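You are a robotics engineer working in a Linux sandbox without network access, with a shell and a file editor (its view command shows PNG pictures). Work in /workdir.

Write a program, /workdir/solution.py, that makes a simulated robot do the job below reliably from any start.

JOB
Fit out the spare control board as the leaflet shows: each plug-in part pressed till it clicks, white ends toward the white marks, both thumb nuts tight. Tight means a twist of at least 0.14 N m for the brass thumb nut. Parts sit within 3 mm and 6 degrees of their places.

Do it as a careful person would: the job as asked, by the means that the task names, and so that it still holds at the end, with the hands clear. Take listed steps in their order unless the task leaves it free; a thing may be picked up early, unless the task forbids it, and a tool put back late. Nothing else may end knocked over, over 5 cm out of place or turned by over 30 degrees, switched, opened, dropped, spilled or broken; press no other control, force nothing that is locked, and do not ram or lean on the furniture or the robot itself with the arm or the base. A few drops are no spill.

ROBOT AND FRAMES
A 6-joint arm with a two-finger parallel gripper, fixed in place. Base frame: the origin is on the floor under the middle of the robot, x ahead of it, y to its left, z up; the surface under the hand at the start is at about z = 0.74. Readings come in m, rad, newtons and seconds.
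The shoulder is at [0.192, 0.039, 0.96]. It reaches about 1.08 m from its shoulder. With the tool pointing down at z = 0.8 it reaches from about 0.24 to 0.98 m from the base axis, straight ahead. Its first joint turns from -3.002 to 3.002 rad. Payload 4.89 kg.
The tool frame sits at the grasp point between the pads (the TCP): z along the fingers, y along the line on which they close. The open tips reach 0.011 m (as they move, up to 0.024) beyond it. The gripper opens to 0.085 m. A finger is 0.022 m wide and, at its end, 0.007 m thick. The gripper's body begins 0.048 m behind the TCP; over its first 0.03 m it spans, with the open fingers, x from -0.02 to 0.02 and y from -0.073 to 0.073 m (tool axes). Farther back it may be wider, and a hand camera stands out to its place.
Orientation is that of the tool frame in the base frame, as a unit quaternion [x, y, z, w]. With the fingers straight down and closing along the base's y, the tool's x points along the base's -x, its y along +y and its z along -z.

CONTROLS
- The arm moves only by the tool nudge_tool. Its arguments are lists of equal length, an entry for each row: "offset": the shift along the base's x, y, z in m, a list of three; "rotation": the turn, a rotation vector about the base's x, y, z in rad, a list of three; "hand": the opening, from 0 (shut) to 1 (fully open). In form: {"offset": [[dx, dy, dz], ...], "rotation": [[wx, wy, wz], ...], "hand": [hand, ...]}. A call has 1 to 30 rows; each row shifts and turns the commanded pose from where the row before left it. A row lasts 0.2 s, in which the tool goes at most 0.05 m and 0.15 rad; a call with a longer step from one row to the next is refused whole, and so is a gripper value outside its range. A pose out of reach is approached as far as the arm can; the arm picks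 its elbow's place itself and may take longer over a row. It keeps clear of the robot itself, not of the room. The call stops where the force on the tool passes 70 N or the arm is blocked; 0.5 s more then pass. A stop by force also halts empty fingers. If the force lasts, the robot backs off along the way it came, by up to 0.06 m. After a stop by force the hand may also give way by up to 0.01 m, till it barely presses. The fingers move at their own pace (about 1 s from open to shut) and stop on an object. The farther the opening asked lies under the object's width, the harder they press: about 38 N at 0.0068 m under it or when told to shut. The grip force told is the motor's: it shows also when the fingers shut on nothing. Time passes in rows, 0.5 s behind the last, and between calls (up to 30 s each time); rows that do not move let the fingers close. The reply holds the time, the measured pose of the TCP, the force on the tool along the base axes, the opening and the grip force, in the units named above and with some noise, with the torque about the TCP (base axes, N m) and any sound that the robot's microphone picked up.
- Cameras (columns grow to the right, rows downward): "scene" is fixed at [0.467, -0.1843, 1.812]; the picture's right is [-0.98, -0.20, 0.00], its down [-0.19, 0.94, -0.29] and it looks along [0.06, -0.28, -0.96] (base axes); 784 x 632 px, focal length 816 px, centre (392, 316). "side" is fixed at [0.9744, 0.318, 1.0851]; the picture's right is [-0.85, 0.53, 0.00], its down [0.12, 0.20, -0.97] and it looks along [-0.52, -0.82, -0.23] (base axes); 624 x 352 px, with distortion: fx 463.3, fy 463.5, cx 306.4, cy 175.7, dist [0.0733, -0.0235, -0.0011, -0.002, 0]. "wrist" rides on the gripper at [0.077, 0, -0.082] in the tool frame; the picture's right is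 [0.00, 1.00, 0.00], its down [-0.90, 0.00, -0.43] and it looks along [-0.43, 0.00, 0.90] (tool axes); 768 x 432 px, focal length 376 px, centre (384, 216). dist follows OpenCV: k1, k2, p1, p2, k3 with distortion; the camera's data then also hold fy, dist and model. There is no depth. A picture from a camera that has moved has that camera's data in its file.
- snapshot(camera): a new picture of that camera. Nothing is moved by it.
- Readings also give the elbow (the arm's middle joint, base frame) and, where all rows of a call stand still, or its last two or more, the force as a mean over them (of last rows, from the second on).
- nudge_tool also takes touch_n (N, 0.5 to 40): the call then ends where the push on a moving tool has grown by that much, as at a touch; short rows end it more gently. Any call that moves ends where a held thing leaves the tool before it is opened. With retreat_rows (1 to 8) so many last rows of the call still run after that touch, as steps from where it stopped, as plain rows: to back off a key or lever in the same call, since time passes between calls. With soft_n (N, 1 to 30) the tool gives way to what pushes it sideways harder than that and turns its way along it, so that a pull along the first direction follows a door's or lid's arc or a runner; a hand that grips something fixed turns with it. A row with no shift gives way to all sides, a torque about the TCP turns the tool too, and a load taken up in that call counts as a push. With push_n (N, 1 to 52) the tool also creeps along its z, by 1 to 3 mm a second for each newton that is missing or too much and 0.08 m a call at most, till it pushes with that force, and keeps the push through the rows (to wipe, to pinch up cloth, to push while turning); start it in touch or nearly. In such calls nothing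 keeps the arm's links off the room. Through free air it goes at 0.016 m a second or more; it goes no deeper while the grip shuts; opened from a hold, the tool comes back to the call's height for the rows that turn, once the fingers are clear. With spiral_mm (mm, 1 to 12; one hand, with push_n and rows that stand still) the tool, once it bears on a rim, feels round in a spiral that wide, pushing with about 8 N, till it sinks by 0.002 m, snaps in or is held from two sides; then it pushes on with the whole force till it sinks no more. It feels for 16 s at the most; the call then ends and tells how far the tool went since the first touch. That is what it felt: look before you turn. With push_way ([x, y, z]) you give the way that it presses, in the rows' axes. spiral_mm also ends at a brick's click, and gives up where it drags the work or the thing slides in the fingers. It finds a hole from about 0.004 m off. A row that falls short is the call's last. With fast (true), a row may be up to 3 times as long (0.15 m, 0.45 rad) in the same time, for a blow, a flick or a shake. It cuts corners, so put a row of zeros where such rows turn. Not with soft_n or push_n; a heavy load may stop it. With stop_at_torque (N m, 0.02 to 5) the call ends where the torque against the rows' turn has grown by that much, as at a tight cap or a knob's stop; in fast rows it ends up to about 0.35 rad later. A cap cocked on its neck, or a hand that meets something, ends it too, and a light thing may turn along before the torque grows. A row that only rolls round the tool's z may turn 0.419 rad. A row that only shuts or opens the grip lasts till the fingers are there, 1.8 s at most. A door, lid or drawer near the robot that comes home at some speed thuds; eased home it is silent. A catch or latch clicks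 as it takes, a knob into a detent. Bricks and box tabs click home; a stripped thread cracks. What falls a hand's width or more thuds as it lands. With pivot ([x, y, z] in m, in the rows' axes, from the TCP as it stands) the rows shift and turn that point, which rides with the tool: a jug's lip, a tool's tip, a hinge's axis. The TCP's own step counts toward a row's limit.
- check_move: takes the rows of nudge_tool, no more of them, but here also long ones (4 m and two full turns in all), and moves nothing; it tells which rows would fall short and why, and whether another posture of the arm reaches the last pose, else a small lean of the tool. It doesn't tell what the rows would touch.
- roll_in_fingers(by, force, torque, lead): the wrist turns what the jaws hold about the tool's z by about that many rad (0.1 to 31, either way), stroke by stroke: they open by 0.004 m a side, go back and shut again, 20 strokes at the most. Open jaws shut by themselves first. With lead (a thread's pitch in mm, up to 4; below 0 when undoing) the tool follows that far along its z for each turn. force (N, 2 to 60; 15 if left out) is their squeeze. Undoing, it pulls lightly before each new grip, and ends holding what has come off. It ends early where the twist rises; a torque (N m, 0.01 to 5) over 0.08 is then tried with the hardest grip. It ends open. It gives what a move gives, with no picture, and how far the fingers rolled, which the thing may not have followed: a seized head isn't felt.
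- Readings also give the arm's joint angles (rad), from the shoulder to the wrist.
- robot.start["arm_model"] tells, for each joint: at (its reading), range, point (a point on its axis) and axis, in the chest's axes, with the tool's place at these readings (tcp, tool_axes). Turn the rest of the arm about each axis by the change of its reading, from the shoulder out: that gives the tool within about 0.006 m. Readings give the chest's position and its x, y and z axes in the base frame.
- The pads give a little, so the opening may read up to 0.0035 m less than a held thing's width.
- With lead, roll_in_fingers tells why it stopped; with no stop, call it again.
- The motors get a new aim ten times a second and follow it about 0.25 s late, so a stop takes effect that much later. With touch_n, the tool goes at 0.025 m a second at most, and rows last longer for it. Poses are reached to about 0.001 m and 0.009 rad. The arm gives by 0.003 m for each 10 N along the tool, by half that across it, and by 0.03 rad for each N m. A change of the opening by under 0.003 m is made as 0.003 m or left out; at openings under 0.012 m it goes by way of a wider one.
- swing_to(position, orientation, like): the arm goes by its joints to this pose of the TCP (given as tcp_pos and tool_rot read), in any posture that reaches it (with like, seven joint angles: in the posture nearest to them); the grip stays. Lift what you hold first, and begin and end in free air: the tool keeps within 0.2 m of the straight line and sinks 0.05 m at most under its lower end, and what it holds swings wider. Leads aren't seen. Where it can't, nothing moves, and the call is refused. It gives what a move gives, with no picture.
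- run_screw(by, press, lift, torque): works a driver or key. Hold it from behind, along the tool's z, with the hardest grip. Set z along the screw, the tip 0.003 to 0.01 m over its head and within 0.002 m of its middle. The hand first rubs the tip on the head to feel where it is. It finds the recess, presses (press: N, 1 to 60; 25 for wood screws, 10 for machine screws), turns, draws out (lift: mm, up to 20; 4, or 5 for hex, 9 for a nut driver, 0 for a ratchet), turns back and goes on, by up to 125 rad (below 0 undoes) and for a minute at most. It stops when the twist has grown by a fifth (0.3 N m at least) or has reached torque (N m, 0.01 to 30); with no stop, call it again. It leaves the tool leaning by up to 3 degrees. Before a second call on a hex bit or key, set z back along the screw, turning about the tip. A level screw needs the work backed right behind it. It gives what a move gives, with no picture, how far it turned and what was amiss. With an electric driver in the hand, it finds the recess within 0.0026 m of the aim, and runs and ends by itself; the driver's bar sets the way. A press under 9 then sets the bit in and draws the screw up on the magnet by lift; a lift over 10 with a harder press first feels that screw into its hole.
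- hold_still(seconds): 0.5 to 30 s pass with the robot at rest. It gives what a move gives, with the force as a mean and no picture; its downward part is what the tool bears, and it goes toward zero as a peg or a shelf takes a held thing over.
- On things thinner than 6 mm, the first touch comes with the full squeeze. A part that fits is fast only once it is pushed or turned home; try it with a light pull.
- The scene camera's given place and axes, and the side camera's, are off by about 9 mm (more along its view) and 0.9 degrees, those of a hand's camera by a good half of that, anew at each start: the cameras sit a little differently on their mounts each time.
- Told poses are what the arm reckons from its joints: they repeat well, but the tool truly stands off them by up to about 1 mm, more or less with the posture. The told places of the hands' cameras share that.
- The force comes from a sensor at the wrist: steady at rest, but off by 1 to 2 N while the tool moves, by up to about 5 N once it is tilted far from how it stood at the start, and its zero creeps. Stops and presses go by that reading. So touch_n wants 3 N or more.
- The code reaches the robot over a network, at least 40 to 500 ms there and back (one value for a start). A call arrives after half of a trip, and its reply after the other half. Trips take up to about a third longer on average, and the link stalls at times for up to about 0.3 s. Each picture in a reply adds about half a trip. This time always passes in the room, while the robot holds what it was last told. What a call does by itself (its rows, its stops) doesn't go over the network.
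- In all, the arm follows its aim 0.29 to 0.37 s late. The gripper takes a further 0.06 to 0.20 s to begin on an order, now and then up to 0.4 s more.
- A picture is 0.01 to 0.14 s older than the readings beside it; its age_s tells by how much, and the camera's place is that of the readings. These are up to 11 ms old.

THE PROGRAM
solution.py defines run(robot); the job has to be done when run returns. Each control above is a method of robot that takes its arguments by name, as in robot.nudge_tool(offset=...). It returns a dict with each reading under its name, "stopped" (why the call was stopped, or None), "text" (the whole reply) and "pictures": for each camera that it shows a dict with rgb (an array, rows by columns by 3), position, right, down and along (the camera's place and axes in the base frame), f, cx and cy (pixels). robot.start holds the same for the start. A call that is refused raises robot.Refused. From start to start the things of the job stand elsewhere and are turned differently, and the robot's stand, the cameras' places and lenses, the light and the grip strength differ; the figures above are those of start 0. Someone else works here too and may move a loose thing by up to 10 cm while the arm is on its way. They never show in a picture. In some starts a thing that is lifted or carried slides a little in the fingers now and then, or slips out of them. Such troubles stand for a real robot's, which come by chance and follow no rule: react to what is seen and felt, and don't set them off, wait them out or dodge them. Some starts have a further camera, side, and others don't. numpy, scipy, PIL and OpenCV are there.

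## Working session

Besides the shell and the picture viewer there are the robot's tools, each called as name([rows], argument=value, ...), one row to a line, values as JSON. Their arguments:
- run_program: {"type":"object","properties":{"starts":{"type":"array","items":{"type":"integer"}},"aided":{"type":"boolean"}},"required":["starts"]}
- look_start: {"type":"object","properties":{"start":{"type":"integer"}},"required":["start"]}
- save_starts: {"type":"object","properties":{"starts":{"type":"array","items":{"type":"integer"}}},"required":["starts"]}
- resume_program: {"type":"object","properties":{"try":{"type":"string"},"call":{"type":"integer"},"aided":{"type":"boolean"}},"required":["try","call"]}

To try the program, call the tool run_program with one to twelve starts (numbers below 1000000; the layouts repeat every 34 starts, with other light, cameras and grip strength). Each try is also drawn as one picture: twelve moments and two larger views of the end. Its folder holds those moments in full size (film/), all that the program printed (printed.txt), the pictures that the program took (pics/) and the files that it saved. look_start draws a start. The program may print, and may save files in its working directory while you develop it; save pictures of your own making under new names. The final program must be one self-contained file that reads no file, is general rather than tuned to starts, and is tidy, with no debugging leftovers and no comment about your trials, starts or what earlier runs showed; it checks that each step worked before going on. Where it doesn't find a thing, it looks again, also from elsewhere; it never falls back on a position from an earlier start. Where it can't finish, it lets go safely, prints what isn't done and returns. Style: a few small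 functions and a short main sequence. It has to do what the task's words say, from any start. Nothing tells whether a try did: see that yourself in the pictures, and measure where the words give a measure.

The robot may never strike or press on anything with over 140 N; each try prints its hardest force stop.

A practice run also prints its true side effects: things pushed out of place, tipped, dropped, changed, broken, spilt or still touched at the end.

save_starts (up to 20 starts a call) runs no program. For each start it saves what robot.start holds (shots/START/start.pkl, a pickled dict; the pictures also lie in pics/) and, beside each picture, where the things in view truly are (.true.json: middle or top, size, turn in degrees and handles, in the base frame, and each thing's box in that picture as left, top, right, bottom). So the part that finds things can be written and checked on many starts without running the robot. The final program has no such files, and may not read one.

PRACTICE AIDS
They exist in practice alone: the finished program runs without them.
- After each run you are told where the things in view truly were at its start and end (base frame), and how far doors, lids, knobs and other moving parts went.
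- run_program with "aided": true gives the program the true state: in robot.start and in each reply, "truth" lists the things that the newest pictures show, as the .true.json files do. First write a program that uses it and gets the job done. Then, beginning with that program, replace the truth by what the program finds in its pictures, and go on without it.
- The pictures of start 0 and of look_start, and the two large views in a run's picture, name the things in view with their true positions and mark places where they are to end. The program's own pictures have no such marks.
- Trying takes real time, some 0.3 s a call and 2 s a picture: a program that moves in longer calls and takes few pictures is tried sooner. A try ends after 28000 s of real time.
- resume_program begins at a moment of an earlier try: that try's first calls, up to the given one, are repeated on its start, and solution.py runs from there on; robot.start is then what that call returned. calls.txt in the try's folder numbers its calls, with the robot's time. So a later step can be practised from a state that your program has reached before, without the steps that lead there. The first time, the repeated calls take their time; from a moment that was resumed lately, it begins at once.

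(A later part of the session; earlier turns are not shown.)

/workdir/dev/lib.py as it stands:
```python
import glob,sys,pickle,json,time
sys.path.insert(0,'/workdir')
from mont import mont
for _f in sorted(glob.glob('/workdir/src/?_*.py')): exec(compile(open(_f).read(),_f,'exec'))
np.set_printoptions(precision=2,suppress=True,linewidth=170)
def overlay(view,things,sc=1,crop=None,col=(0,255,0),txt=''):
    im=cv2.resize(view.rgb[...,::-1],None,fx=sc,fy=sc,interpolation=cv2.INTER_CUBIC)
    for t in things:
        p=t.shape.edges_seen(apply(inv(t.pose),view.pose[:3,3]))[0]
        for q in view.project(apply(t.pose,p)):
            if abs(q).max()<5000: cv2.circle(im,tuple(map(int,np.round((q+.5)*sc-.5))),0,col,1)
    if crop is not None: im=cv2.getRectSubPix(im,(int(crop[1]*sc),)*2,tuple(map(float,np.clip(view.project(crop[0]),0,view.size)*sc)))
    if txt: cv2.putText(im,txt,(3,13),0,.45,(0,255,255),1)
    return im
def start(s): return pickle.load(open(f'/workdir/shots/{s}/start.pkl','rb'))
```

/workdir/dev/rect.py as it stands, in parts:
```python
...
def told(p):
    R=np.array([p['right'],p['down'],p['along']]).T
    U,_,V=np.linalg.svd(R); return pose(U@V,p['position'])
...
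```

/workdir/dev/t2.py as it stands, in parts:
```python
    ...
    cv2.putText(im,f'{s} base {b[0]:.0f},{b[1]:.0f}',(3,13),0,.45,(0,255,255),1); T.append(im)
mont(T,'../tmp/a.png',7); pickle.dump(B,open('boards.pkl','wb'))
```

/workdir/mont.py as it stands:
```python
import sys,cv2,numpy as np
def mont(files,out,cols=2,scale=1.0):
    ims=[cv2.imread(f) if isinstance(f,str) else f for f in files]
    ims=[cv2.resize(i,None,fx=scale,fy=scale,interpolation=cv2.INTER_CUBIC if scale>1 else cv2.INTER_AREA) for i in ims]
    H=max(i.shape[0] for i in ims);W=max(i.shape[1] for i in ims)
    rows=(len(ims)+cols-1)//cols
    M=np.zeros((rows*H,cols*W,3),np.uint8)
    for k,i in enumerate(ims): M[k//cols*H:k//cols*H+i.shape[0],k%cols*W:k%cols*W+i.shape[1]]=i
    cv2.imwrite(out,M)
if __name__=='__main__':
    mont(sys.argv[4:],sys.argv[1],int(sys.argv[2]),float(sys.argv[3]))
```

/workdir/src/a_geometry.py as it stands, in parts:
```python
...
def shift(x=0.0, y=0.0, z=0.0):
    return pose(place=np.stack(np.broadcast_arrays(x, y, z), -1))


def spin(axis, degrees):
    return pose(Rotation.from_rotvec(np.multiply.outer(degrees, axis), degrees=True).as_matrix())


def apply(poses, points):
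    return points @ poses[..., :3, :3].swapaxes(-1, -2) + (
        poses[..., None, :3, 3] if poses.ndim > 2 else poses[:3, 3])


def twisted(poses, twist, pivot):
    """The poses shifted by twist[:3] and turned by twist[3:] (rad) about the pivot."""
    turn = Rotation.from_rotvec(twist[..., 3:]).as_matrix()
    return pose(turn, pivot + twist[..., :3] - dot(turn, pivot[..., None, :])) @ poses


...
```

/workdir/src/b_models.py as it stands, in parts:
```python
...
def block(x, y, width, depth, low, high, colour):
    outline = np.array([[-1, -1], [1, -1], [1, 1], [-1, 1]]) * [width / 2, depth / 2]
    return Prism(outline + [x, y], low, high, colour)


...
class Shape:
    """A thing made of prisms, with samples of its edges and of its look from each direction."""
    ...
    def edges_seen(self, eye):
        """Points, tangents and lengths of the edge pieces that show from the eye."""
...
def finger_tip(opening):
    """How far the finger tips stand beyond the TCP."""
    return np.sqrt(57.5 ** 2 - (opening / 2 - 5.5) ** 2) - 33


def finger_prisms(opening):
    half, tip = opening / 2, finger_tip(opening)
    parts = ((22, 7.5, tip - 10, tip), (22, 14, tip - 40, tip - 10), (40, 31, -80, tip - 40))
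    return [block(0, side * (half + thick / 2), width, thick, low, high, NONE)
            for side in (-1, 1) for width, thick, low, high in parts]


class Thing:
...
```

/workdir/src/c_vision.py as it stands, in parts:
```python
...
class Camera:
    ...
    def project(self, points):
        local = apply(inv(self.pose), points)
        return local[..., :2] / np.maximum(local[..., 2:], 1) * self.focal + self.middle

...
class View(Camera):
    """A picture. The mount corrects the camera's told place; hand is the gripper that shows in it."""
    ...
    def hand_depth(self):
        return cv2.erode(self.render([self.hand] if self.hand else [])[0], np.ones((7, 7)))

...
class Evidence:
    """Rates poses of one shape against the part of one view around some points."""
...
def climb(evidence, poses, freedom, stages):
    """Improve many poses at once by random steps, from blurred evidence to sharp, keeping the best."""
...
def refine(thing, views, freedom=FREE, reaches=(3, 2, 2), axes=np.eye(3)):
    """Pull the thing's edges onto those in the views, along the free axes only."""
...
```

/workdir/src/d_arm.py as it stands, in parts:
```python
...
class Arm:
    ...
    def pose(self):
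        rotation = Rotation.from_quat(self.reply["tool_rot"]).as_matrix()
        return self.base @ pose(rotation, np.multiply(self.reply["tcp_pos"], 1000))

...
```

run_program(starts=[36,37,40,42,44,48,50,53,58,61,64,65], aided=true)

```text
start 36: the program ran to its end; ended at 157 s after 79 calls; force stops 0; side effects: none; picture: runs/012_start36/film.png
truly, at the start (base frame, m): vented hood middle [0.602, 0.065, 0.767], turned 3.0 degrees; stepper driver middle [0.768, 0.633, 0.748], turned 150.0 degrees; stepper driver middle [0.75, 0.578, 0.748], turned 24.0 degrees; stepper driver middle [0.71, 0.373, 0.75], turned 31.0 degrees; stepper driver middle [0.354, 0.462, 0.748], turned 171.0 degrees; processor module middle [0.557, 0.74, 0.748], turned -179.0 degrees; orange relay middle [0.365, 0.355, 0.748], turned -171.0 degrees; orange relay middle [0.734, 0.515, 0.748], turned -115.0 degrees; red fuse middle [0.546, 0.215, 0.742], turned 3.0 degrees; blue fuse middle [0.413, 0.495, 0.742], turned -125.0 degrees; yellow fuse middle [0.747, 0.35, 0.742], turned 153.0 degrees; brass thumb nut middle [0.74, 0.296, 0.747], turned -38.0 degrees; brass thumb nut middle [0.597, 0.408, 0.759], turned -48.0 degrees; bar towel middle [0.743, -0.112, 0.76], its own corners [[0.703, 0.005, 0.741], [0.785, -0.071, 0.741], [0.737, -0.201, 0.741], [0.626, -0.148, 0.743]], 27% lying open; fuse and hood holder middle [0.601, 0.094, 0.756], turned -87.0 degrees
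truly, at the end (base frame, m): vented hood middle [0.602, 0.065, 0.767], turned 3.0 degrees; stepper driver middle [0.768, 0.633, 0.748], turned 150.0 degrees; stepper driver middle [0.75, 0.578, 0.748], turned 24.0 degrees; stepper driver middle [0.71, 0.373, 0.75], turned 31.0 degrees; stepper driver middle [0.354, 0.462, 0.748], turned 171.0 degrees; processor module middle [0.557, 0.74, 0.748], turned -179.0 degrees; orange relay middle [0.318, 0.411, 0.748], turned -168.0 degrees; orange relay middle [0.734, 0.515, 0.748], turned -115.0 degrees; red fuse middle [0.546, 0.215, 0.742], turned 3.0 degrees; blue fuse middle [0.413, 0.495, 0.742], turned -125.0 degrees; yellow fuse middle [0.747, 0.35, 0.742], turned 153.0 degrees; brass thumb nut middle [0.74, 0.296, 0.747], turned -38.0 degrees; brass thumb nut middle [0.597, 0.408, 0.759], turned -48.0 degrees; module holder middle [0.602, 0.63, 0.747], turned -90.0 degrees; control board leaflet middle [0.876, 0.39, 0.873], turned -90.0 degrees
truly, parts that move: light switch rocker turns from -7 (shut) to 7 (open) degrees: 7 at the start, 7 to 7 on the way, 7 at the end
38 12 real 73

start 37: the program ran to its end; ended at 156 s after 79 calls; force stops 0; side effects: none; picture: runs/012_start37/film.png
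truly, at the start (base frame, m): vented hood middle [0.687, 0.04, 0.767], turned 24.0 degrees; stepper driver middle [0.66, 0.48, 0.757], turned 70.0 degrees; stepper driver middle [0.511, 0.36, 0.748], turned -5.0 degrees; stepper driver middle [0.424, 0.599, 0.748], turned 40.0 degrees; stepper driver middle [0.761, 0.353, 0.748], turned -112.0 degrees; processor module middle [0.809, 0.706, 0.748], turned -32.0 degrees; orange relay middle [0.767, 0.484, 0.748], turned 102.0 degrees; orange relay middle [0.435, 0.45, 0.748], turned 122.0 degrees; red fuse middle [0.483, 0.315, 0.742], turned -6.0 degrees; blue fuse middle [0.534, 0.29, 0.742], turned 6.0 degrees; yellow fuse middle [0.61, 0.202, 0.748], turned -90.0 degrees; brass thumb nut middle [0.518, 0.231, 0.747], turned 2.0 degrees; brass thumb nut middle [0.593, 0.329, 0.759], turned -112.0 degrees; module holder middle [0.652, 0.58, 0.747], turned -90.0 degrees; fuse and hood holder middle [0.675, 0.066, 0.756], turned -66.0 degrees
truly, at the end (base frame, m): vented hood middle [0.687, 0.04, 0.767], turned 24.0 degrees; stepper driver middle [0.66, 0.48, 0.757], turned 70.0 degrees; stepper driver middle [0.511, 0.36, 0.748], turned -5.0 degrees; stepper driver middle [0.424, 0.599, 0.748], turned 40.0 degrees; stepper driver middle [0.761, 0.353, 0.748], turned -112.0 degrees; processor module middle [0.809, 0.706, 0.748], turned -32.0 degrees; orange relay middle [0.767, 0.484, 0.748], turned 102.0 degrees; orange relay middle [0.435, 0.45, 0.748], turned 122.0 degrees; red fuse middle [0.483, 0.315, 0.742], turned -6.0 degrees; blue fuse middle [0.534, 0.29, 0.742], turned 6.0 degrees; yellow fuse middle [0.61, 0.202, 0.748], turned -90.0 degrees; brass thumb nut middle [0.518, 0.231, 0.747], turned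 2.0 degrees; brass thumb nut middle [0.593, 0.329, 0.759], turned -112.0 degrees; module holder middle [0.652, 0.58, 0.747], turned -90.0 degrees; control board leaflet middle [0.905, 0.422, 0.873], turned -91.0 degrees
truly, parts that move: light switch rocker turns from -7 (shut) to 7 (open) degrees: 7 at the start, 7 to 7 on the way, 7 at the end
38 12 real 75

start 40: the program ran to its end; ended at 136 s after 69 calls; force stops 0; side effects: none; picture: runs/012_start40/film.png
truly, at the start (base frame, m): vented hood middle [0.787, -0.119, 0.767], turned 5.0 degrees; stepper driver middle [0.612, 0.298, 0.748], turned 50.0 degrees; stepper driver middle [0.543, 0.415, 0.748], turned -111.0 degrees; stepper driver middle [0.855, 0.234, 0.752], turned -1.0 degrees; stepper driver middle [0.634, 0.152, 0.748], turned 29.0 degrees; processor module middle [0.728, 0.573, 0.748], turned -55.0 degrees; orange relay middle [0.58, 0.249, 0.748], turned -28.0 degrees; orange relay middle [0.563, 0.316, 0.748], turned 86.0 degrees; red fuse middle [0.496, 0.132, 0.742], turned -67.0 degrees; blue fuse middle [0.831, 0.018, 0.742], turned 80.0 degrees; yellow fuse middle [0.941, -0.012, 0.742], turned 34.0 degrees; brass thumb nut middle [0.705, 0.192, 0.759], turned -36.0 degrees; brass thumb nut middle [0.59, -0.081, 0.747], turned -60.0 degrees; fuse and hood holder middle [0.785, -0.09, 0.756], turned -85.0 degrees
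truly, at the end (base frame, m): vented hood middle [0.787, -0.119, 0.767], turned 5.0 degrees; stepper driver middle [0.612, 0.298, 0.748], turned 50.0 degrees; stepper driver middle [0.543, 0.415, 0.748], turned -111.0 degrees; stepper driver middle [0.855, 0.234, 0.752], turned -1.0 degrees; stepper driver middle [0.634, 0.152, 0.748], turned 29.0 degrees; processor module middle [0.728, 0.573, 0.748], turned -55.0 degrees; orange relay middle [0.58, 0.249, 0.748], turned -28.0 degrees; orange relay middle [0.563, 0.316, 0.748], turned 86.0 degrees; red fuse middle [0.496, 0.132, 0.742], turned -67.0 degrees; blue fuse middle [0.831, 0.018, 0.742], turned 80.0 degrees; yellow fuse middle [0.941, -0.012, 0.742], turned 34.0 degrees; brass thumb nut middle [0.705, 0.192, 0.759], turned -36.0 degrees; brass thumb nut middle [0.59, -0.081, 0.747], turned -60.0 degrees; control board leaflet middle [0.999, 0.25, 0.873], turned -93.0 degrees; module holder middle [0.752, 0.43, 0.747], turned -90.0 degrees; fuse and hood holder middle [0.785, -0.09, 0.756], turned -85.0 degrees
truly, parts that move: light switch rocker turns from -7 (shut) to 7 (open) degrees: 7 at the start, 7 to 7 on the way, 7 at the end
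35 12 real 65

start 42: the program ran to its end; ended at 164 s after 78 calls; force stops 0; side effects: none; picture: runs/012_start42/film.png
truly, at the start (base frame, m): vented hood middle [0.535, 0.502, 0.767], turned 45.0 degrees; stepper driver middle [0.115, 0.925, 0.748], turned 61.0 degrees; stepper driver middle [0.339, 0.799, 0.752], turned 43.0 degrees; stepper driver middle [0.187, 0.623, 0.748], turned 56.0 degrees; stepper driver middle [0.007, 0.711, 0.748], turned -97.0 degrees; processor module middle [0.0, 0.786, 0.748], turned -89.0 degrees; orange relay middle [0.269, 0.573, 0.75], turned -151.0 degrees; orange relay middle [0.247, 0.8, 0.748], turned 53.0 degrees; red fuse middle [0.485, 0.629, 0.749], turned -43.0 degrees; blue fuse middle [0.227, 0.531, 0.742], turned -148.0 degrees; yellow fuse middle [0.53, 0.409, 0.742], turned 65.0 degrees; brass thumb nut middle [0.269, 0.646, 0.759], turned 120.0 degrees; brass thumb nut middle [0.37, 0.385, 0.747], turned -48.0 degrees; fuse and hood holder middle [0.515, 0.523, 0.756], turned -45.0 degrees; module holder middle [0.157, 0.836, 0.747], turned -45.0 degrees
truly, at the end (base frame, m): vented hood middle [0.535, 0.502, 0.767], turned 45.0 degrees; stepper driver middle [0.115, 0.925, 0.748], turned 61.0 degrees; stepper driver middle [0.339, 0.799, 0.752], turned 43.0 degrees; stepper driver middle [0.187, 0.623, 0.748], turned 56.0 degrees; stepper driver middle [0.007, 0.711, 0.748], turned -97.0 degrees; processor module middle [0.0, 0.786, 0.748], turned -89.0 degrees; orange relay middle [0.269, 0.573, 0.75], turned -151.0 degrees; orange relay middle [0.247, 0.8, 0.748], turned 53.0 degrees; red fuse middle [0.485, 0.629, 0.749], turned -43.0 degrees; blue fuse middle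 [0.227, 0.531, 0.742], turned -148.0 degrees; yellow fuse middle [0.53, 0.409, 0.742], turned 65.0 degrees; brass thumb nut middle [0.269, 0.646, 0.759], turned 120.0 degrees; brass thumb nut middle [0.37, 0.385, 0.747], turned -48.0 degrees; module holder middle [0.157, 0.836, 0.747], turned -45.0 degrees; control board leaflet middle [0.542, 0.834, 0.873], turned -44.0 degrees; fuse and hood holder middle [0.515, 0.523, 0.756], turned -45.0 degrees
truly, parts that move: light switch rocker turns from -7 (shut) to 7 (open) degrees: 7 at the start, 7 to 7 on the way, 7 at the end
38 12 real 74

start 44: the program ran to its end; ended at 170 s after 81 calls; force stops 0; side effects: none; picture: runs/012_start44/film.png
truly, at the start (base frame, m): vented hood middle [0.738, -0.575, 0.767], turned -3.0 degrees; stepper driver middle [0.858, 0.005, 0.748], turned -30.0 degrees; stepper driver middle [0.611, -0.116, 0.748], turned 141.0 degrees; stepper driver middle [0.865, 0.106, 0.748], turned -109.0 degrees; stepper driver middle [0.499, -0.177, 0.748], turned 35.0 degrees; processor module middle [0.791, -0.12, 0.756], turned -169.0 degrees; orange relay middle [0.54, -0.052, 0.748], turned 139.0 degrees; orange relay middle [0.488, -0.285, 0.748], turned 145.0 degrees; red fuse middle [0.577, -0.279, 0.742], turned -145.0 degrees; blue fuse middle [0.462, -0.396, 0.742], turned 17.0 degrees; yellow fuse middle [0.839, -0.194, 0.742], turned 24.0 degrees; brass thumb nut middle [0.807, -0.245, 0.747], turned 20.0 degrees; brass thumb nut middle [0.708, -0.167, 0.759], turned -20.0 degrees; module holder middle [0.702, -0.02, 0.747], turned -90.0 degrees
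truly, at the end (base frame, m): vented hood middle [0.738, -0.575, 0.767], turned -3.0 degrees; stepper driver middle [0.858, 0.005, 0.748], turned -30.0 degrees; stepper driver middle [0.611, -0.116, 0.748], turned 141.0 degrees; stepper driver middle [0.865, 0.106, 0.748], turned -109.0 degrees; stepper driver middle [0.499, -0.177, 0.748], turned 35.0 degrees; processor module middle [0.791, -0.12, 0.756], turned -169.0 degrees; orange relay middle [0.54, -0.052, 0.748], turned 139.0 degrees; orange relay middle [0.488, -0.285, 0.748], turned 145.0 degrees; red fuse middle [0.577, -0.279, 0.742], turned -145.0 degrees; blue fuse middle [0.462, -0.396, 0.742], turned 17.0 degrees; yellow fuse middle [0.839, -0.194, 0.742], turned 24.0 degrees; brass thumb nut middle [0.807, -0.245, 0.747], turned 20.0 degrees; brass thumb nut middle [0.708, -0.167, 0.759], turned -20.0 degrees; module holder middle [0.702, -0.02, 0.747], turned -90.0 degrees; control board leaflet middle [0.979, -0.271, 0.873], turned -90.0 degrees; fuse and hood holder middle [0.74, -0.546, 0.756], turned -93.0 degrees
truly, parts that move: light switch rocker turns from -7 (shut) to 7 (open) degrees: 7 at the start, 7 to 7 on the way, 7 at the end
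38 12 real 77

start 48: the program ran to its end; ended at 144 s after 75 calls; force stops 0; side effects: none; picture: runs/012_start48/film.png
truly, at the start (base frame, m): vented hood middle [0.428, 0.389, 0.767], turned 22.0 degrees; stepper driver middle [0.226, 0.951, 0.748], turned 32.0 degrees; stepper driver middle [0.274, 0.816, 0.748], turned 178.0 degrees; stepper driver middle [0.208, 0.837, 0.748], turned 103.0 degrees; stepper driver middle [0.152, 0.627, 0.748], turned -118.0 degrees; processor module middle [-0.038, 0.931, 0.748], turned 54.0 degrees; orange relay middle [0.072, 0.581, 0.748], turned -21.0 degrees; orange relay middle [0.034, 0.928, 0.748], turned 120.0 degrees; red fuse middle [0.207, 0.498, 0.742], turned -46.0 degrees; blue fuse middle [0.173, 0.574, 0.742], turned -25.0 degrees; yellow fuse middle [0.315, 0.739, 0.751], turned 45.0 degrees; brass thumb nut middle [0.303, 0.616, 0.759], turned -84.0 degrees; brass thumb nut middle [0.394, 0.582, 0.747], turned -168.0 degrees; fuse and hood holder middle [0.417, 0.416, 0.756], turned -68.0 degrees; control board leaflet middle [0.468, 0.828, 0.873], turned -46.0 degrees; module holder middle [0.086, 0.836, 0.747], turned -45.0 degrees
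truly, at the end (base frame, m): vented hood middle [0.428, 0.389, 0.767], turned 22.0 degrees; stepper driver middle [0.226, 0.951, 0.748], turned 32.0 degrees; stepper driver middle [0.274, 0.816, 0.748], turned 178.0 degrees; stepper driver middle [0.208, 0.837, 0.748], turned 103.0 degrees; stepper driver middle [0.152, 0.627, 0.748], turned -118.0 degrees; processor module middle [-0.038, 0.931, 0.748], turned 54.0 degrees; orange relay middle [0.072, 0.581, 0.748], turned -21.0 degrees; orange relay middle [0.034, 0.928, 0.748], turned 120.0 degrees; red fuse middle [0.207, 0.498, 0.742], turned -46.0 degrees; blue fuse middle [0.173, 0.574, 0.742], turned -25.0 degrees; yellow fuse middle [0.315, 0.739, 0.751], turned 45.0 degrees; brass thumb nut middle [0.303, 0.616, 0.759], turned -84.0 degrees; brass thumb nut middle [0.394, 0.582, 0.747], turned -168.0 degrees; control board leaflet middle [0.468, 0.828, 0.873], turned -46.0 degrees; module holder middle [0.086, 0.836, 0.747], turned -45.0 degrees; fuse and hood holder middle [0.417, 0.416, 0.756], turned -68.0 degrees
truly, parts that move: light switch rocker turns from -7 (shut) to 7 (open) degrees: 7 at the start, 7 to 7 on the way, 7 at the end
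38 12 real 69

start 50: the program ran to its end; ended at 163 s after 75 calls; force stops 0; side effects: none; picture: runs/012_start50/film.png
truly, at the start (base frame, m): vented hood middle [0.717, 0.124, 0.767], turned 0.0 degrees; stepper driver middle [0.711, 0.554, 0.749], turned 84.0 degrees; stepper driver middle [0.814, 0.56, 0.748], turned 155.0 degrees; stepper driver middle [0.635, 0.715, 0.748], turned 150.0 degrees; stepper driver middle [0.829, 0.408, 0.748], turned -128.0 degrees; processor module middle [0.814, 0.473, 0.75], turned 32.0 degrees; orange relay middle [0.507, 0.512, 0.748], turned 168.0 degrees; orange relay middle [0.816, 0.52, 0.748], turned 163.0 degrees; red fuse middle [0.604, 0.394, 0.742], turned -148.0 degrees; blue fuse middle [0.491, 0.195, 0.742], turned -140.0 degrees; yellow fuse middle [0.931, 0.129, 0.742], turned -168.0 degrees; brass thumb nut middle [0.701, 0.421, 0.759], turned 107.0 degrees; brass thumb nut middle [0.531, 0.313, 0.747], turned 95.0 degrees
truly, at the end (base frame, m): vented hood middle [0.717, 0.124, 0.767], turned 0.0 degrees; stepper driver middle [0.711, 0.554, 0.749], turned 84.0 degrees; stepper driver middle [0.814, 0.56, 0.748], turned 155.0 degrees; stepper driver middle [0.635, 0.715, 0.748], turned 150.0 degrees; stepper driver middle [0.829, 0.408, 0.748], turned -128.0 degrees; processor module middle [0.814, 0.473, 0.75], turned 32.0 degrees; orange relay middle [0.507, 0.512, 0.748], turned 168.0 degrees; orange relay middle [0.816, 0.52, 0.748], turned 163.0 degrees; red fuse middle [0.604, 0.394, 0.742], turned -148.0 degrees; blue fuse middle [0.491, 0.195, 0.742], turned -140.0 degrees; yellow fuse middle [0.931, 0.129, 0.742], turned -168.0 degrees; brass thumb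 nut middle [0.701, 0.421, 0.759], turned 107.0 degrees; brass thumb nut middle [0.531, 0.313, 0.747], turned 95.0 degrees; module holder middle [0.702, 0.63, 0.747], turned -90.0 degrees; control board leaflet middle [0.976, 0.398, 0.873], turned -88.0 degrees; fuse and hood holder middle [0.716, 0.153, 0.756], turned -90.0 degrees
truly, parts that move: light switch rocker turns from -7 (shut) to 7 (open) degrees: 7 at the start, 7 to 7 on the way, 7 at the end
38 12 real 68

start 53: the program ran to its end; ended at 133 s after 72 calls; force stops 0; side effects: none; picture: runs/012_start53/film.png
truly, at the start (base frame, m): vented hood middle [0.63, 0.019, 0.767], turned -3.0 degrees; stepper driver middle [0.427, 0.463, 0.748], turned 30.0 degrees; stepper driver middle [0.441, 0.342, 0.748], turned -72.0 degrees; stepper driver middle [0.445, 0.252, 0.748], turned -92.0 degrees; stepper driver middle [0.577, 0.445, 0.753], turned 78.0 degrees; processor module middle [0.438, 0.6, 0.748], turned 26.0 degrees; orange relay middle [0.726, 0.429, 0.748], turned -150.0 degrees; orange relay middle [0.367, 0.476, 0.748], turned -73.0 degrees; red fuse middle [0.489, 0.256, 0.742], turned 116.0 degrees; blue fuse middle [0.706, 0.169, 0.742], turned -94.0 degrees; yellow fuse middle [0.487, 0.189, 0.742], turned 4.0 degrees; brass thumb nut middle [0.614, 0.244, 0.759], turned -149.0 degrees; brass thumb nut middle [0.695, 0.117, 0.751], turned -32.0 degrees
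truly, at the end (base frame, m): vented hood middle [0.63, 0.019, 0.767], turned -3.0 degrees; stepper driver middle [0.427, 0.463, 0.748], turned 30.0 degrees; stepper driver middle [0.441, 0.342, 0.748], turned -72.0 degrees; stepper driver middle [0.445, 0.252, 0.748], turned -92.0 degrees; stepper driver middle [0.577, 0.445, 0.753], turned 78.0 degrees; processor module middle [0.438, 0.6, 0.748], turned 26.0 degrees; orange relay middle [0.726, 0.429, 0.748], turned -150.0 degrees; orange relay middle [0.367, 0.476, 0.748], turned -73.0 degrees; red fuse middle [0.489, 0.256, 0.742], turned 116.0 degrees; blue fuse middle [0.706, 0.169, 0.742], turned -94.0 degrees; yellow fuse middle [0.487, 0.189, 0.742], turned 4.0 degrees; brass thumb nut middle [0.614, 0.244, 0.759], turned -149.0 degrees; brass thumb nut middle [0.695, 0.117, 0.751], turned -32.0 degrees; fuse and hood holder middle [0.632, 0.048, 0.756], turned -93.0 degrees; control board leaflet middle [0.876, 0.29, 0.873], turned -90.0 degrees; module holder middle [0.602, 0.53, 0.747], turned -90.0 degrees
truly, parts that move: light switch rocker turns from -7 (shut) to 7 (open) degrees: 7 at the start, 7 to 7 on the way, 7 at the end
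35 12 real 62

start 58: the program ran to its end; ended at 161 s after 88 calls; force stops 0; side effects: none; picture: runs/012_start58/film.png
truly, at the start (base frame, m): vented hood middle [0.512, 0.135, 0.767], turned 1.0 degrees; stepper driver middle [0.802, 0.668, 0.748], turned 155.0 degrees; stepper driver middle [0.511, 0.653, 0.761], turned -79.0 degrees; stepper driver middle [0.491, 0.509, 0.748], turned -18.0 degrees; stepper driver middle [0.747, 0.579, 0.748], turned 115.0 degrees; processor module middle [0.602, 0.734, 0.748], turned 65.0 degrees; orange relay middle [0.755, 0.733, 0.748], turned 179.0 degrees; orange relay middle [0.459, 0.424, 0.748], turned 50.0 degrees; red fuse middle [0.745, 0.345, 0.742], turned -132.0 degrees; blue fuse middle [0.634, 0.239, 0.742], turned 85.0 degrees; yellow fuse middle [0.627, 0.052, 0.742], turned 2.0 degrees; brass thumb nut middle [0.601, 0.491, 0.759], turned -131.0 degrees; brass thumb nut middle [0.619, 0.338, 0.759], turned -99.0 degrees; fuse and hood holder middle [0.511, 0.164, 0.756], turned -89.0 degrees
truly, at the end (base frame, m): vented hood middle [0.512, 0.135, 0.767], turned 1.0 degrees; stepper driver middle [0.802, 0.668, 0.748], turned 155.0 degrees; stepper driver middle [0.511, 0.653, 0.761], turned -79.0 degrees; stepper driver middle [0.491, 0.509, 0.748], turned -18.0 degrees; stepper driver middle [0.747, 0.579, 0.748], turned 115.0 degrees; processor module middle [0.69, 0.757, 0.748], turned 66.0 degrees; orange relay middle [0.755, 0.733, 0.748], turned 179.0 degrees; orange relay middle [0.459, 0.424, 0.748], turned 50.0 degrees; red fuse middle [0.745, 0.345, 0.742], turned -132.0 degrees; blue fuse middle [0.634, 0.239, 0.742], turned 85.0 degrees; yellow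 fuse middle [0.627, 0.052, 0.742], turned 2.0 degrees; brass thumb nut middle [0.601, 0.491, 0.759], turned -131.0 degrees; brass thumb nut middle [0.619, 0.338, 0.759], turned -99.0 degrees; module holder middle [0.581, 0.625, 0.747], turned -91.0 degrees
44 12 real 76

start 61: the program ran to its end; ended at 159 s after 84 calls; force stops 0; side effects: none; picture: runs/012_start61/film.png
truly, at the start (base frame, m): vented hood middle [0.578, -0.001, 0.767], turned 4.0 degrees; stepper driver middle [0.805, 0.54, 0.748], turned 145.0 degrees; stepper driver middle [0.591, 0.661, 0.748], turned 140.0 degrees; stepper driver middle [0.501, 0.568, 0.748], turned -158.0 degrees; stepper driver middle [0.779, 0.395, 0.748], turned 104.0 degrees; processor module middle [0.608, 0.458, 0.748], turned 91.0 degrees; orange relay middle [0.796, 0.599, 0.748], turned -110.0 degrees; orange relay middle [0.842, 0.615, 0.748], turned -113.0 degrees; red fuse middle [0.459, 0.222, 0.742], turned 124.0 degrees; blue fuse middle [0.674, -0.086, 0.742], turned -143.0 degrees; yellow fuse middle [0.789, 0.304, 0.742], turned 114.0 degrees; brass thumb nut middle [0.671, 0.064, 0.761], turned 122.0 degrees; brass thumb nut middle [0.641, 0.193, 0.759], turned -6.0 degrees; bar towel middle [0.793, -0.212, 0.76], its own corners [[0.753, -0.095, 0.741], [0.835, -0.171, 0.741], [0.787, -0.301, 0.741], [0.676, -0.248, 0.743]], 27% lying open; fuse and hood holder middle [0.576, 0.028, 0.756], turned -86.0 degrees
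truly, at the end (base frame, m): vented hood middle [0.578, -0.001, 0.767], turned 4.0 degrees; stepper driver middle [0.805, 0.54, 0.748], turned 145.0 degrees; stepper driver middle [0.591, 0.661, 0.748], turned 140.0 degrees; stepper driver middle [0.501, 0.568, 0.748], turned -158.0 degrees; stepper driver middle [0.779, 0.395, 0.748], turned 104.0 degrees; processor module middle [0.608, 0.458, 0.748], turned 91.0 degrees; orange relay middle [0.796, 0.599, 0.748], turned -110.0 degrees; orange relay middle [0.842, 0.615, 0.748], turned -113.0 degrees; red fuse middle [0.459, 0.222, 0.742], turned 124.0 degrees; blue fuse middle [0.674, -0.086, 0.742], turned -143.0 degrees; yellow fuse middle [0.789, 0.304, 0.742], turned 114.0 degrees; brass thumb nut middle [0.671, 0.064, 0.761], turned 122.0 degrees; brass thumb nut middle [0.641, 0.193, 0.759], turned -6.0 degrees; module holder middle [0.652, 0.53, 0.747], turned -90.0 degrees; control board leaflet middle [0.926, 0.278, 0.873], turned -91.0 degrees
truly, parts that move: light switch rocker turns from -7 (shut) to 7 (open) degrees: 7 at the start, 7 to 7 on the way, 7 at the end
41 12 real 73

start 64: the program ran to its end; ended at 157 s after 93 calls; force stops 0; side effects: none; picture: runs/012_start64/film.png
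truly, at the start (base frame, m): vented hood middle [0.6, -0.023, 0.767], turned 14.0 degrees; stepper driver middle [0.425, 0.295, 0.748], turned -137.0 degrees; stepper driver middle [0.677, 0.448, 0.748], turned -96.0 degrees; stepper driver middle [0.883, 0.541, 0.748], turned 121.0 degrees; stepper driver middle [0.706, 0.346, 0.752], turned -25.0 degrees; processor module middle [0.38, 0.483, 0.748], turned 105.0 degrees; orange relay middle [0.452, 0.358, 0.748], turned 137.0 degrees; orange relay middle [0.723, 0.419, 0.748], turned 165.0 degrees; red fuse middle [0.659, 0.125, 0.742], turned 105.0 degrees; blue fuse middle [0.588, 0.043, 0.757], turned -78.0 degrees; yellow fuse middle [0.547, 0.127, 0.742], turned 137.0 degrees; brass thumb nut middle [0.449, 0.049, 0.747], turned 1.0 degrees; brass thumb nut middle [0.436, 0.183, 0.747], turned -90.0 degrees; module holder middle [0.602, 0.53, 0.747], turned -90.0 degrees
truly, at the end (base frame, m): vented hood middle [0.6, -0.023, 0.767], turned 14.0 degrees; stepper driver middle [0.425, 0.295, 0.748], turned -137.0 degrees; stepper driver middle [0.677, 0.448, 0.748], turned -96.0 degrees; stepper driver middle [0.883, 0.541, 0.748], turned 121.0 degrees; stepper driver middle [0.706, 0.346, 0.752], turned -25.0 degrees; processor module middle [0.38, 0.483, 0.748], turned 105.0 degrees; orange relay middle [0.452, 0.358, 0.748], turned 137.0 degrees; orange relay middle [0.723, 0.419, 0.748], turned 165.0 degrees; red fuse middle [0.659, 0.125, 0.742], turned 105.0 degrees; blue fuse middle [0.588, 0.043, 0.757], turned -78.0 degrees; yellow fuse middle [0.547, 0.127, 0.742], turned 137.0 degrees; brass thumb nut middle [0.449, 0.049, 0.747], turned 1.0 degrees; brass thumb nut middle [0.436, 0.183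, 0.747], turned -90.0 degrees; control board leaflet middle [0.869, 0.273, 0.873], turned -92.0 degrees; module holder middle [0.602, 0.53, 0.747], turned -90.0 degrees; fuse and hood holder middle [0.593, 0.005, 0.756], turned -76.0 degrees
truly, parts that move: light switch rocker turns from -7 (shut) to 7 (open) degrees: 7 at the start, 7 to 7 on the way, 7 at the end
47 12 real 74

start 65: the program ran to its end; ended at 163 s after 84 calls; force stops 0; side effects: none; picture: runs/012_start65/film.png
truly, at the start (base frame, m): vented hood middle [0.596, 0.02, 0.767], turned 0.0 degrees; stepper driver middle [0.73, 0.401, 0.748], turned 17.0 degrees; stepper driver middle [0.763, 0.565, 0.748], turned -81.0 degrees; stepper driver middle [0.715, 0.449, 0.748], turned -86.0 degrees; stepper driver middle [0.507, 0.383, 0.748], turned -179.0 degrees; processor module middle [0.736, 0.343, 0.748], turned 27.0 degrees; orange relay middle [0.705, 0.25, 0.753], turned -11.0 degrees; orange relay middle [0.455, 0.417, 0.748], turned -154.0 degrees; red fuse middle [0.725, 0.17, 0.742], turned -62.0 degrees; blue fuse middle [0.46, 0.228, 0.742], turned -154.0 degrees; yellow fuse middle [0.482, -0.084, 0.742], turned 127.0 degrees; brass thumb nut middle [0.61, 0.203, 0.759], turned -81.0 degrees; brass thumb nut middle [0.493, 0.345, 0.747], turned 105.0 degrees
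truly, at the end (base frame, m): vented hood middle [0.596, 0.02, 0.767], turned 0.0 degrees; stepper driver middle [0.73, 0.401, 0.748], turned 17.0 degrees; stepper driver middle [0.763, 0.565, 0.748], turned -81.0 degrees; stepper driver middle [0.715, 0.449, 0.748], turned -86.0 degrees; stepper driver middle [0.507, 0.383, 0.748], turned -179.0 degrees; processor module middle [0.736, 0.343, 0.748], turned 27.0 degrees; orange relay middle [0.705, 0.25, 0.753], turned -11.0 degrees; orange relay middle [0.455, 0.417, 0.748], turned -154.0 degrees; red fuse middle [0.725, 0.17, 0.742], turned -62.0 degrees; blue fuse middle [0.46, 0.228, 0.742], turned -154.0 degrees; yellow fuse middle [0.482, -0.084, 0.742], turned 127.0 degrees; brass thumb nut middle [0.61, 0.203, 0.759], turned -81.0 degrees; brass thumb nut middle [0.493, 0.345, 0.747], turned 105.0 degrees; module holder middle [0.602, 0.53, 0.747], turned -90.0 degrees; control board leaflet middle [0.876, 0.29, 0.873], turned -90.0 degrees
truly, parts that move: light switch rocker turns from -7 (shut) to 7 (open) degrees: 7 at the start, 7 to 7 on the way, 7 at the end
41 12 real 71
```

```bash
ls /workdir/runs; du -sh /workdir/runs; df -h /workdir
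```

```text
002_start1
004_start1
005_start4
006_start4
007_start4
008_start4
009_start4
010_start48
011_start1
012_start36
012_start37
012_start40
012_start42
012_start44
012_start48
012_start50
012_start53
012_start58
012_start61
012_start64
012_start65
735M	/workdir/runs
Filesystem      Size  Used Avail Use% Mounted on
/dev/vda        252G  2.3G   79G   3% /
```

```bash
cd /workdir/dev; cat >> lib.py <<'E'
def load(s):
    d=pickle.load(open(sorted(glob.glob(f'/workdir/runs/*_start{s}/data.pkl'))[-1],'rb'))
    return d
def mkview(p,base,mount=np.eye(4)):
    v=View(dict(p,rgb=cv2.imdecode(p['png'],1)),base,mount,Thing(Shape(finger_prisms(p['width']),2),base@p['hand'])); v.tag=p['tag']; v.width=p['width']; v.truth=p['truth']; return v
STARTS=[36,37,40,42,44,48,50,53,58,61,64,65]
E
cat >> ../src/e_look.py <<'E'


def pad_faces(opening):
    """The light side faces of the two pads that the wrist camera sees, as printed patches."""
    middle = finger_tip(opening) - 20.9
    return Shape([block(-middle, side * (opening / 2 + 4.1), 32.8, 5.2, 11, 11, METAL) for side in (-1, 1)], 1.2)


def sightings(thing, view):
    """Where the view shows the fitted thing's edges: model points and their pixels."""
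    points = thing.shape.edges_seen(apply(inv(thing.pose), view.pose[:3, 3]))[0]
    pixels = view.project(apply(thing.pose, points))
    inside = ((pixels > 0) & (pixels < view.size)).all(1)
    return points[inside], pixels[inside]


def board_in(view):
    """The board's pose as this one view has it, or None."""
    seeds = shift(*RANDOM.normal(0, [12, 12, 8], (200, 3)).T) @ spin(Z, RANDOM.normal(0, 2, 200))
    evidence = [Evidence(BOARD, view, BOARD.corners)]
    board = Thing(BOARD, climb(evidence, seeds, [1, 1, 1, 0, 0, 0.5], [(6, 6, 20), (3, 8, 4), (1.5, 10, 1)])[0][0])
    return board if refine(board, [view], reaches=(5, 4, 3, 2, 2, 2)) > 0.4 else None
E
cat > t3.py <<'E'
from lib import *
from scipy.optimize import least_squares
out={};T=[]
def tw(x): return twisted(np.eye(4),x*np.repeat([1,.005],3),np.zeros(3))
for s in STARTS:
    t0=time.time(); d=load(s); V=[mkview(p,d['base']) for p in d['shots'] if p['tag']=='cal']
    B=[board_in(v) for v in V]; obs=[(v,*sightings(b,v)) for v,b in zip(V,B) if b]
    def res(x,obs=obs):
        r=[]
        for v,P,uv in obs:
            r.append((Camera(v.told@tw(x[:6]),v.focal*(1+x[12]/100),v.middle,v.size).project(apply(tw(x[6:12]),P[::5]))-uv[::5]).ravel())
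        return np.r_[np.concatenate(r),x[:6]*.1,x[12]*FP,x[9:11]*5]
    for FP in (0.1,1000):
        o=least_squares(res,np.zeros(13),loss='soft_l1',f_scale=.5); x=o.x
        print(s,len(obs),x,'rms',np.std(o.fun).round(2),round(time.time()-t0,1))
    mount=tw(x[:6]); base=inv(tw(x[6:12]))@d['base']; out[s]=(base,mount); print('   table z',inv(base)[2,3].round(2),inv(base)[:2,3], end=' ')
    for i in (0,4,6):
        v=mkview([p for p in d['shots'] if p['tag']=='cal'][min(i,len(V)-1)],base,mount); H=v.told@inv(d['lens'])
        pads=Thing(pad_faces(v.width),H@spin(Y,90)); p0=pads.pose.copy(); v.hand=pads; v.hand_depth
        v.hand_depth[:]=np.inf
        q=refine(pads,[v],np.array([1,1,0,0,0,0]),(5,4,3,2,2),v.pose[:3,:3]); print(round(q,2),(v.pose[:3,:3].T@(pads.pose-p0)[:3,3])[:2],end=' ')
        if s in STARTS[:4]: T.append(overlay(v,[Thing(pads.shape,p0)],2)[500:,300:1236])
    print()
pickle.dump(out,open('cal.pkl','wb')); mont(T,'../tmp/a.png',3,0.68)
E
python t3.py
```

```text
36 8 [ -0.65   0.01  -0.83   0.66   1.7    2.08  -2.11 -22.11   0.29   0.28   0.08  -4.16  -0.17] rms 0.37 3.3
36 8 [ -0.65   0.04  -1.14   0.69   1.7    2.08  -2.11 -22.11   0.25   0.3    0.07  -4.16  -0.  ] rms 0.37 3.4
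   table z 740.25 [606.7  389.41] 0.9 [-1.51  0.29] 0.93 [-1.33  0.16] 0.94 [-1.29  0.13] 
37 8 [ -3.92   0.07   3.41  -0.72   2.93   1.81   7.72 -28.71   0.48   0.21   0.23  -0.07   0.2 ] rms 0.54 2.8
37 8 [ -3.9    0.04   3.78  -0.76   2.92   1.76   7.73 -28.71   0.53   0.17   0.23  -0.02   0.  ] rms 0.54 3.1
   table z 740.53 [657.07 340.  ] 0.89 [-0.73  0.7 ] 0.94 [-0.58  0.4 ] 0.95 [-0.54  0.54] 
40 8 [-0.97  2.81 10.58 -1.02 -0.49  0.1   5.05  6.23  0.31  0.02  0.35  0.13  0.16] rms 0.42 2.6
40 8 [-0.99  2.79 10.87 -1.05 -0.47  0.11  5.05  6.22  0.34  0.01  0.35  0.12  0.  ] rms 0.43 2.8
   table z 740.34 [757.21 190.32] 0.86 [-0.38  0.76] 0.91 [-0.3   0.52] 1.0 [-0.3   0.46] 
42 8 [ -2.54  -1.02   5.44  -0.69  -2.35  -0.78   8.72 -12.01   0.35   0.31   0.24   0.5    0.01] rms 0.42 2.5
42 8 [ -2.54  -1.02   5.45  -0.69  -2.35  -0.78   8.72 -12.01   0.35   0.31   0.24   0.51   0.  ] rms 0.42 2.8
   table z 740.35 [330.44 669.53] 0.86 [-0.54  1.14] 0.88 [-0.42  1.22] 0.89 [-0.4   1.19] 
44 8 [ 2.    2.74  0.16 -0.22 -1.9  -0.19  8.9  13.19  0.47 -0.44  0.39  3.3   0.25] rms 0.46 2.7
44 8 [ 2.    2.7   0.62 -0.26 -1.9  -0.2   8.91 13.18  0.52 -0.43  0.39  3.32  0.  ] rms 0.46 2.9
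   table z 740.52 [ 706.67 -259.05] 0.87 [0.72 0.4 ] 0.99 [0.75 0.03] 0.97 [0.75 0.08] 
48 8 [-6.17 -3.87  0.26  2.11 -1.23 -0.77 -9.47  0.84 -0.33 -0.26  0.04  0.31  0.4 ] rms 0.4 2.7
48 8 [-6.17 -3.93  1.    2.07 -1.24 -0.66 -9.47  0.84 -0.25 -0.23  0.03  0.2   0.  ] rms 0.4 2.8
   table z 739.75 [259.45 668.74] 0.9 [-0.22  0.75] 0.94 [-0.15  0.69] 0.97 [-0.09  0.68] 
50 8 [-0.25  7.02  0.19 -0.46  0.18  2.54 -0.48  1.14  0.47  0.11  0.23 -3.79  0.07] rms 0.29 2.6
50 8 [-0.26  7.    0.32 -0.47  0.19  2.55 -0.48  1.14  0.49  0.12  0.23 -3.8   0.  ] rms 0.29 2.7
   table z 740.49 [706.48 389.86] 0.9 [-0.61 -0.67] 0.93 [-0.45 -0.64] 0.94 [-0.44 -0.57] 
53 8 [ -3.36  -1.32  -6.92   0.4    0.97  -1.27 -11.42  -2.09   0.34   0.38  -0.24   2.52  -0.09] rms 0.36 2.3
53 8 [ -3.35  -1.31  -7.1    0.41   0.96  -1.29 -11.42  -2.09   0.32   0.38  -0.24   2.54  -0.  ] rms 0.36 2.5
   table z 740.32 [606.73 289.67] 0.91 [ 0.61 -0.53] 0.97 [ 0.55 -0.25] 0.93 [ 0.49 -0.77] 
58 8 [ -5.4    0.61 -10.98   1.08   0.39   0.56  -7.36   7.11   0.47  -0.    -0.03  -1.88  -0.71] rms 0.38 2.7
58 8 [ -5.44   0.76 -12.43   1.19   0.42   0.52  -7.36   7.1    0.36  -0.05  -0.04  -1.84  -0.  ] rms 0.38 2.9
   table z 740.36 [607.56 390.11] 0.86 [0.53 0.78] 0.99 [0.47 0.45] 0.92 [0.48 0.5 ] 
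61 8 [  1.83   3.35  -4.42   0.18  -0.54  -0.71 -29.33  11.53  -0.17  -0.29   0.09   0.77   0.04] rms 0.43 2.6
61 8 [  1.83   3.35  -4.35   0.18  -0.54  -0.7  -29.33  11.53  -0.16  -0.28   0.09   0.76   0.  ] rms 0.43 2.9
   table z 739.84 [655.82 289.31] 0.93 [ 0.8  -0.93] 0.91 [ 0.49 -0.84] 0.94 [ 0.54 -0.77] 
64 8 [  2.22   1.41  10.23  -1.49   0.11   1.02  -5.4  -24.12   0.41   0.39   0.33   1.57  -0.04] rms 0.45 2.7
64 8 [  2.23   1.41  10.16  -1.49   0.11   1.01  -5.4  -24.12   0.39   0.4    0.33   1.58  -0.  ] rms 0.45 3.6
   table z 740.39 [606.33 289.83] 0.94 [ 0.  -0.6] 0.94 [-0.02 -0.57] 0.9 [-0.03 -0.92] 
65 8 [-0.56  2.67  4.05  0.68 -1.17  0.86 -7.44  7.82  0.53 -0.82  0.06  0.49  0.18] rms 0.7 2.5
65 8 [-0.54  2.67  4.39  0.68 -1.19  0.83 -7.44  7.82  0.56 -0.8   0.05  0.51  0.  ] rms 0.71 2.6
   table z 740.56 [606.09 290.53] 0.92 [-0.39  0.53] 0.93 [-0.19  0.8 ] 0.91 [-0.1   0.51] 
```

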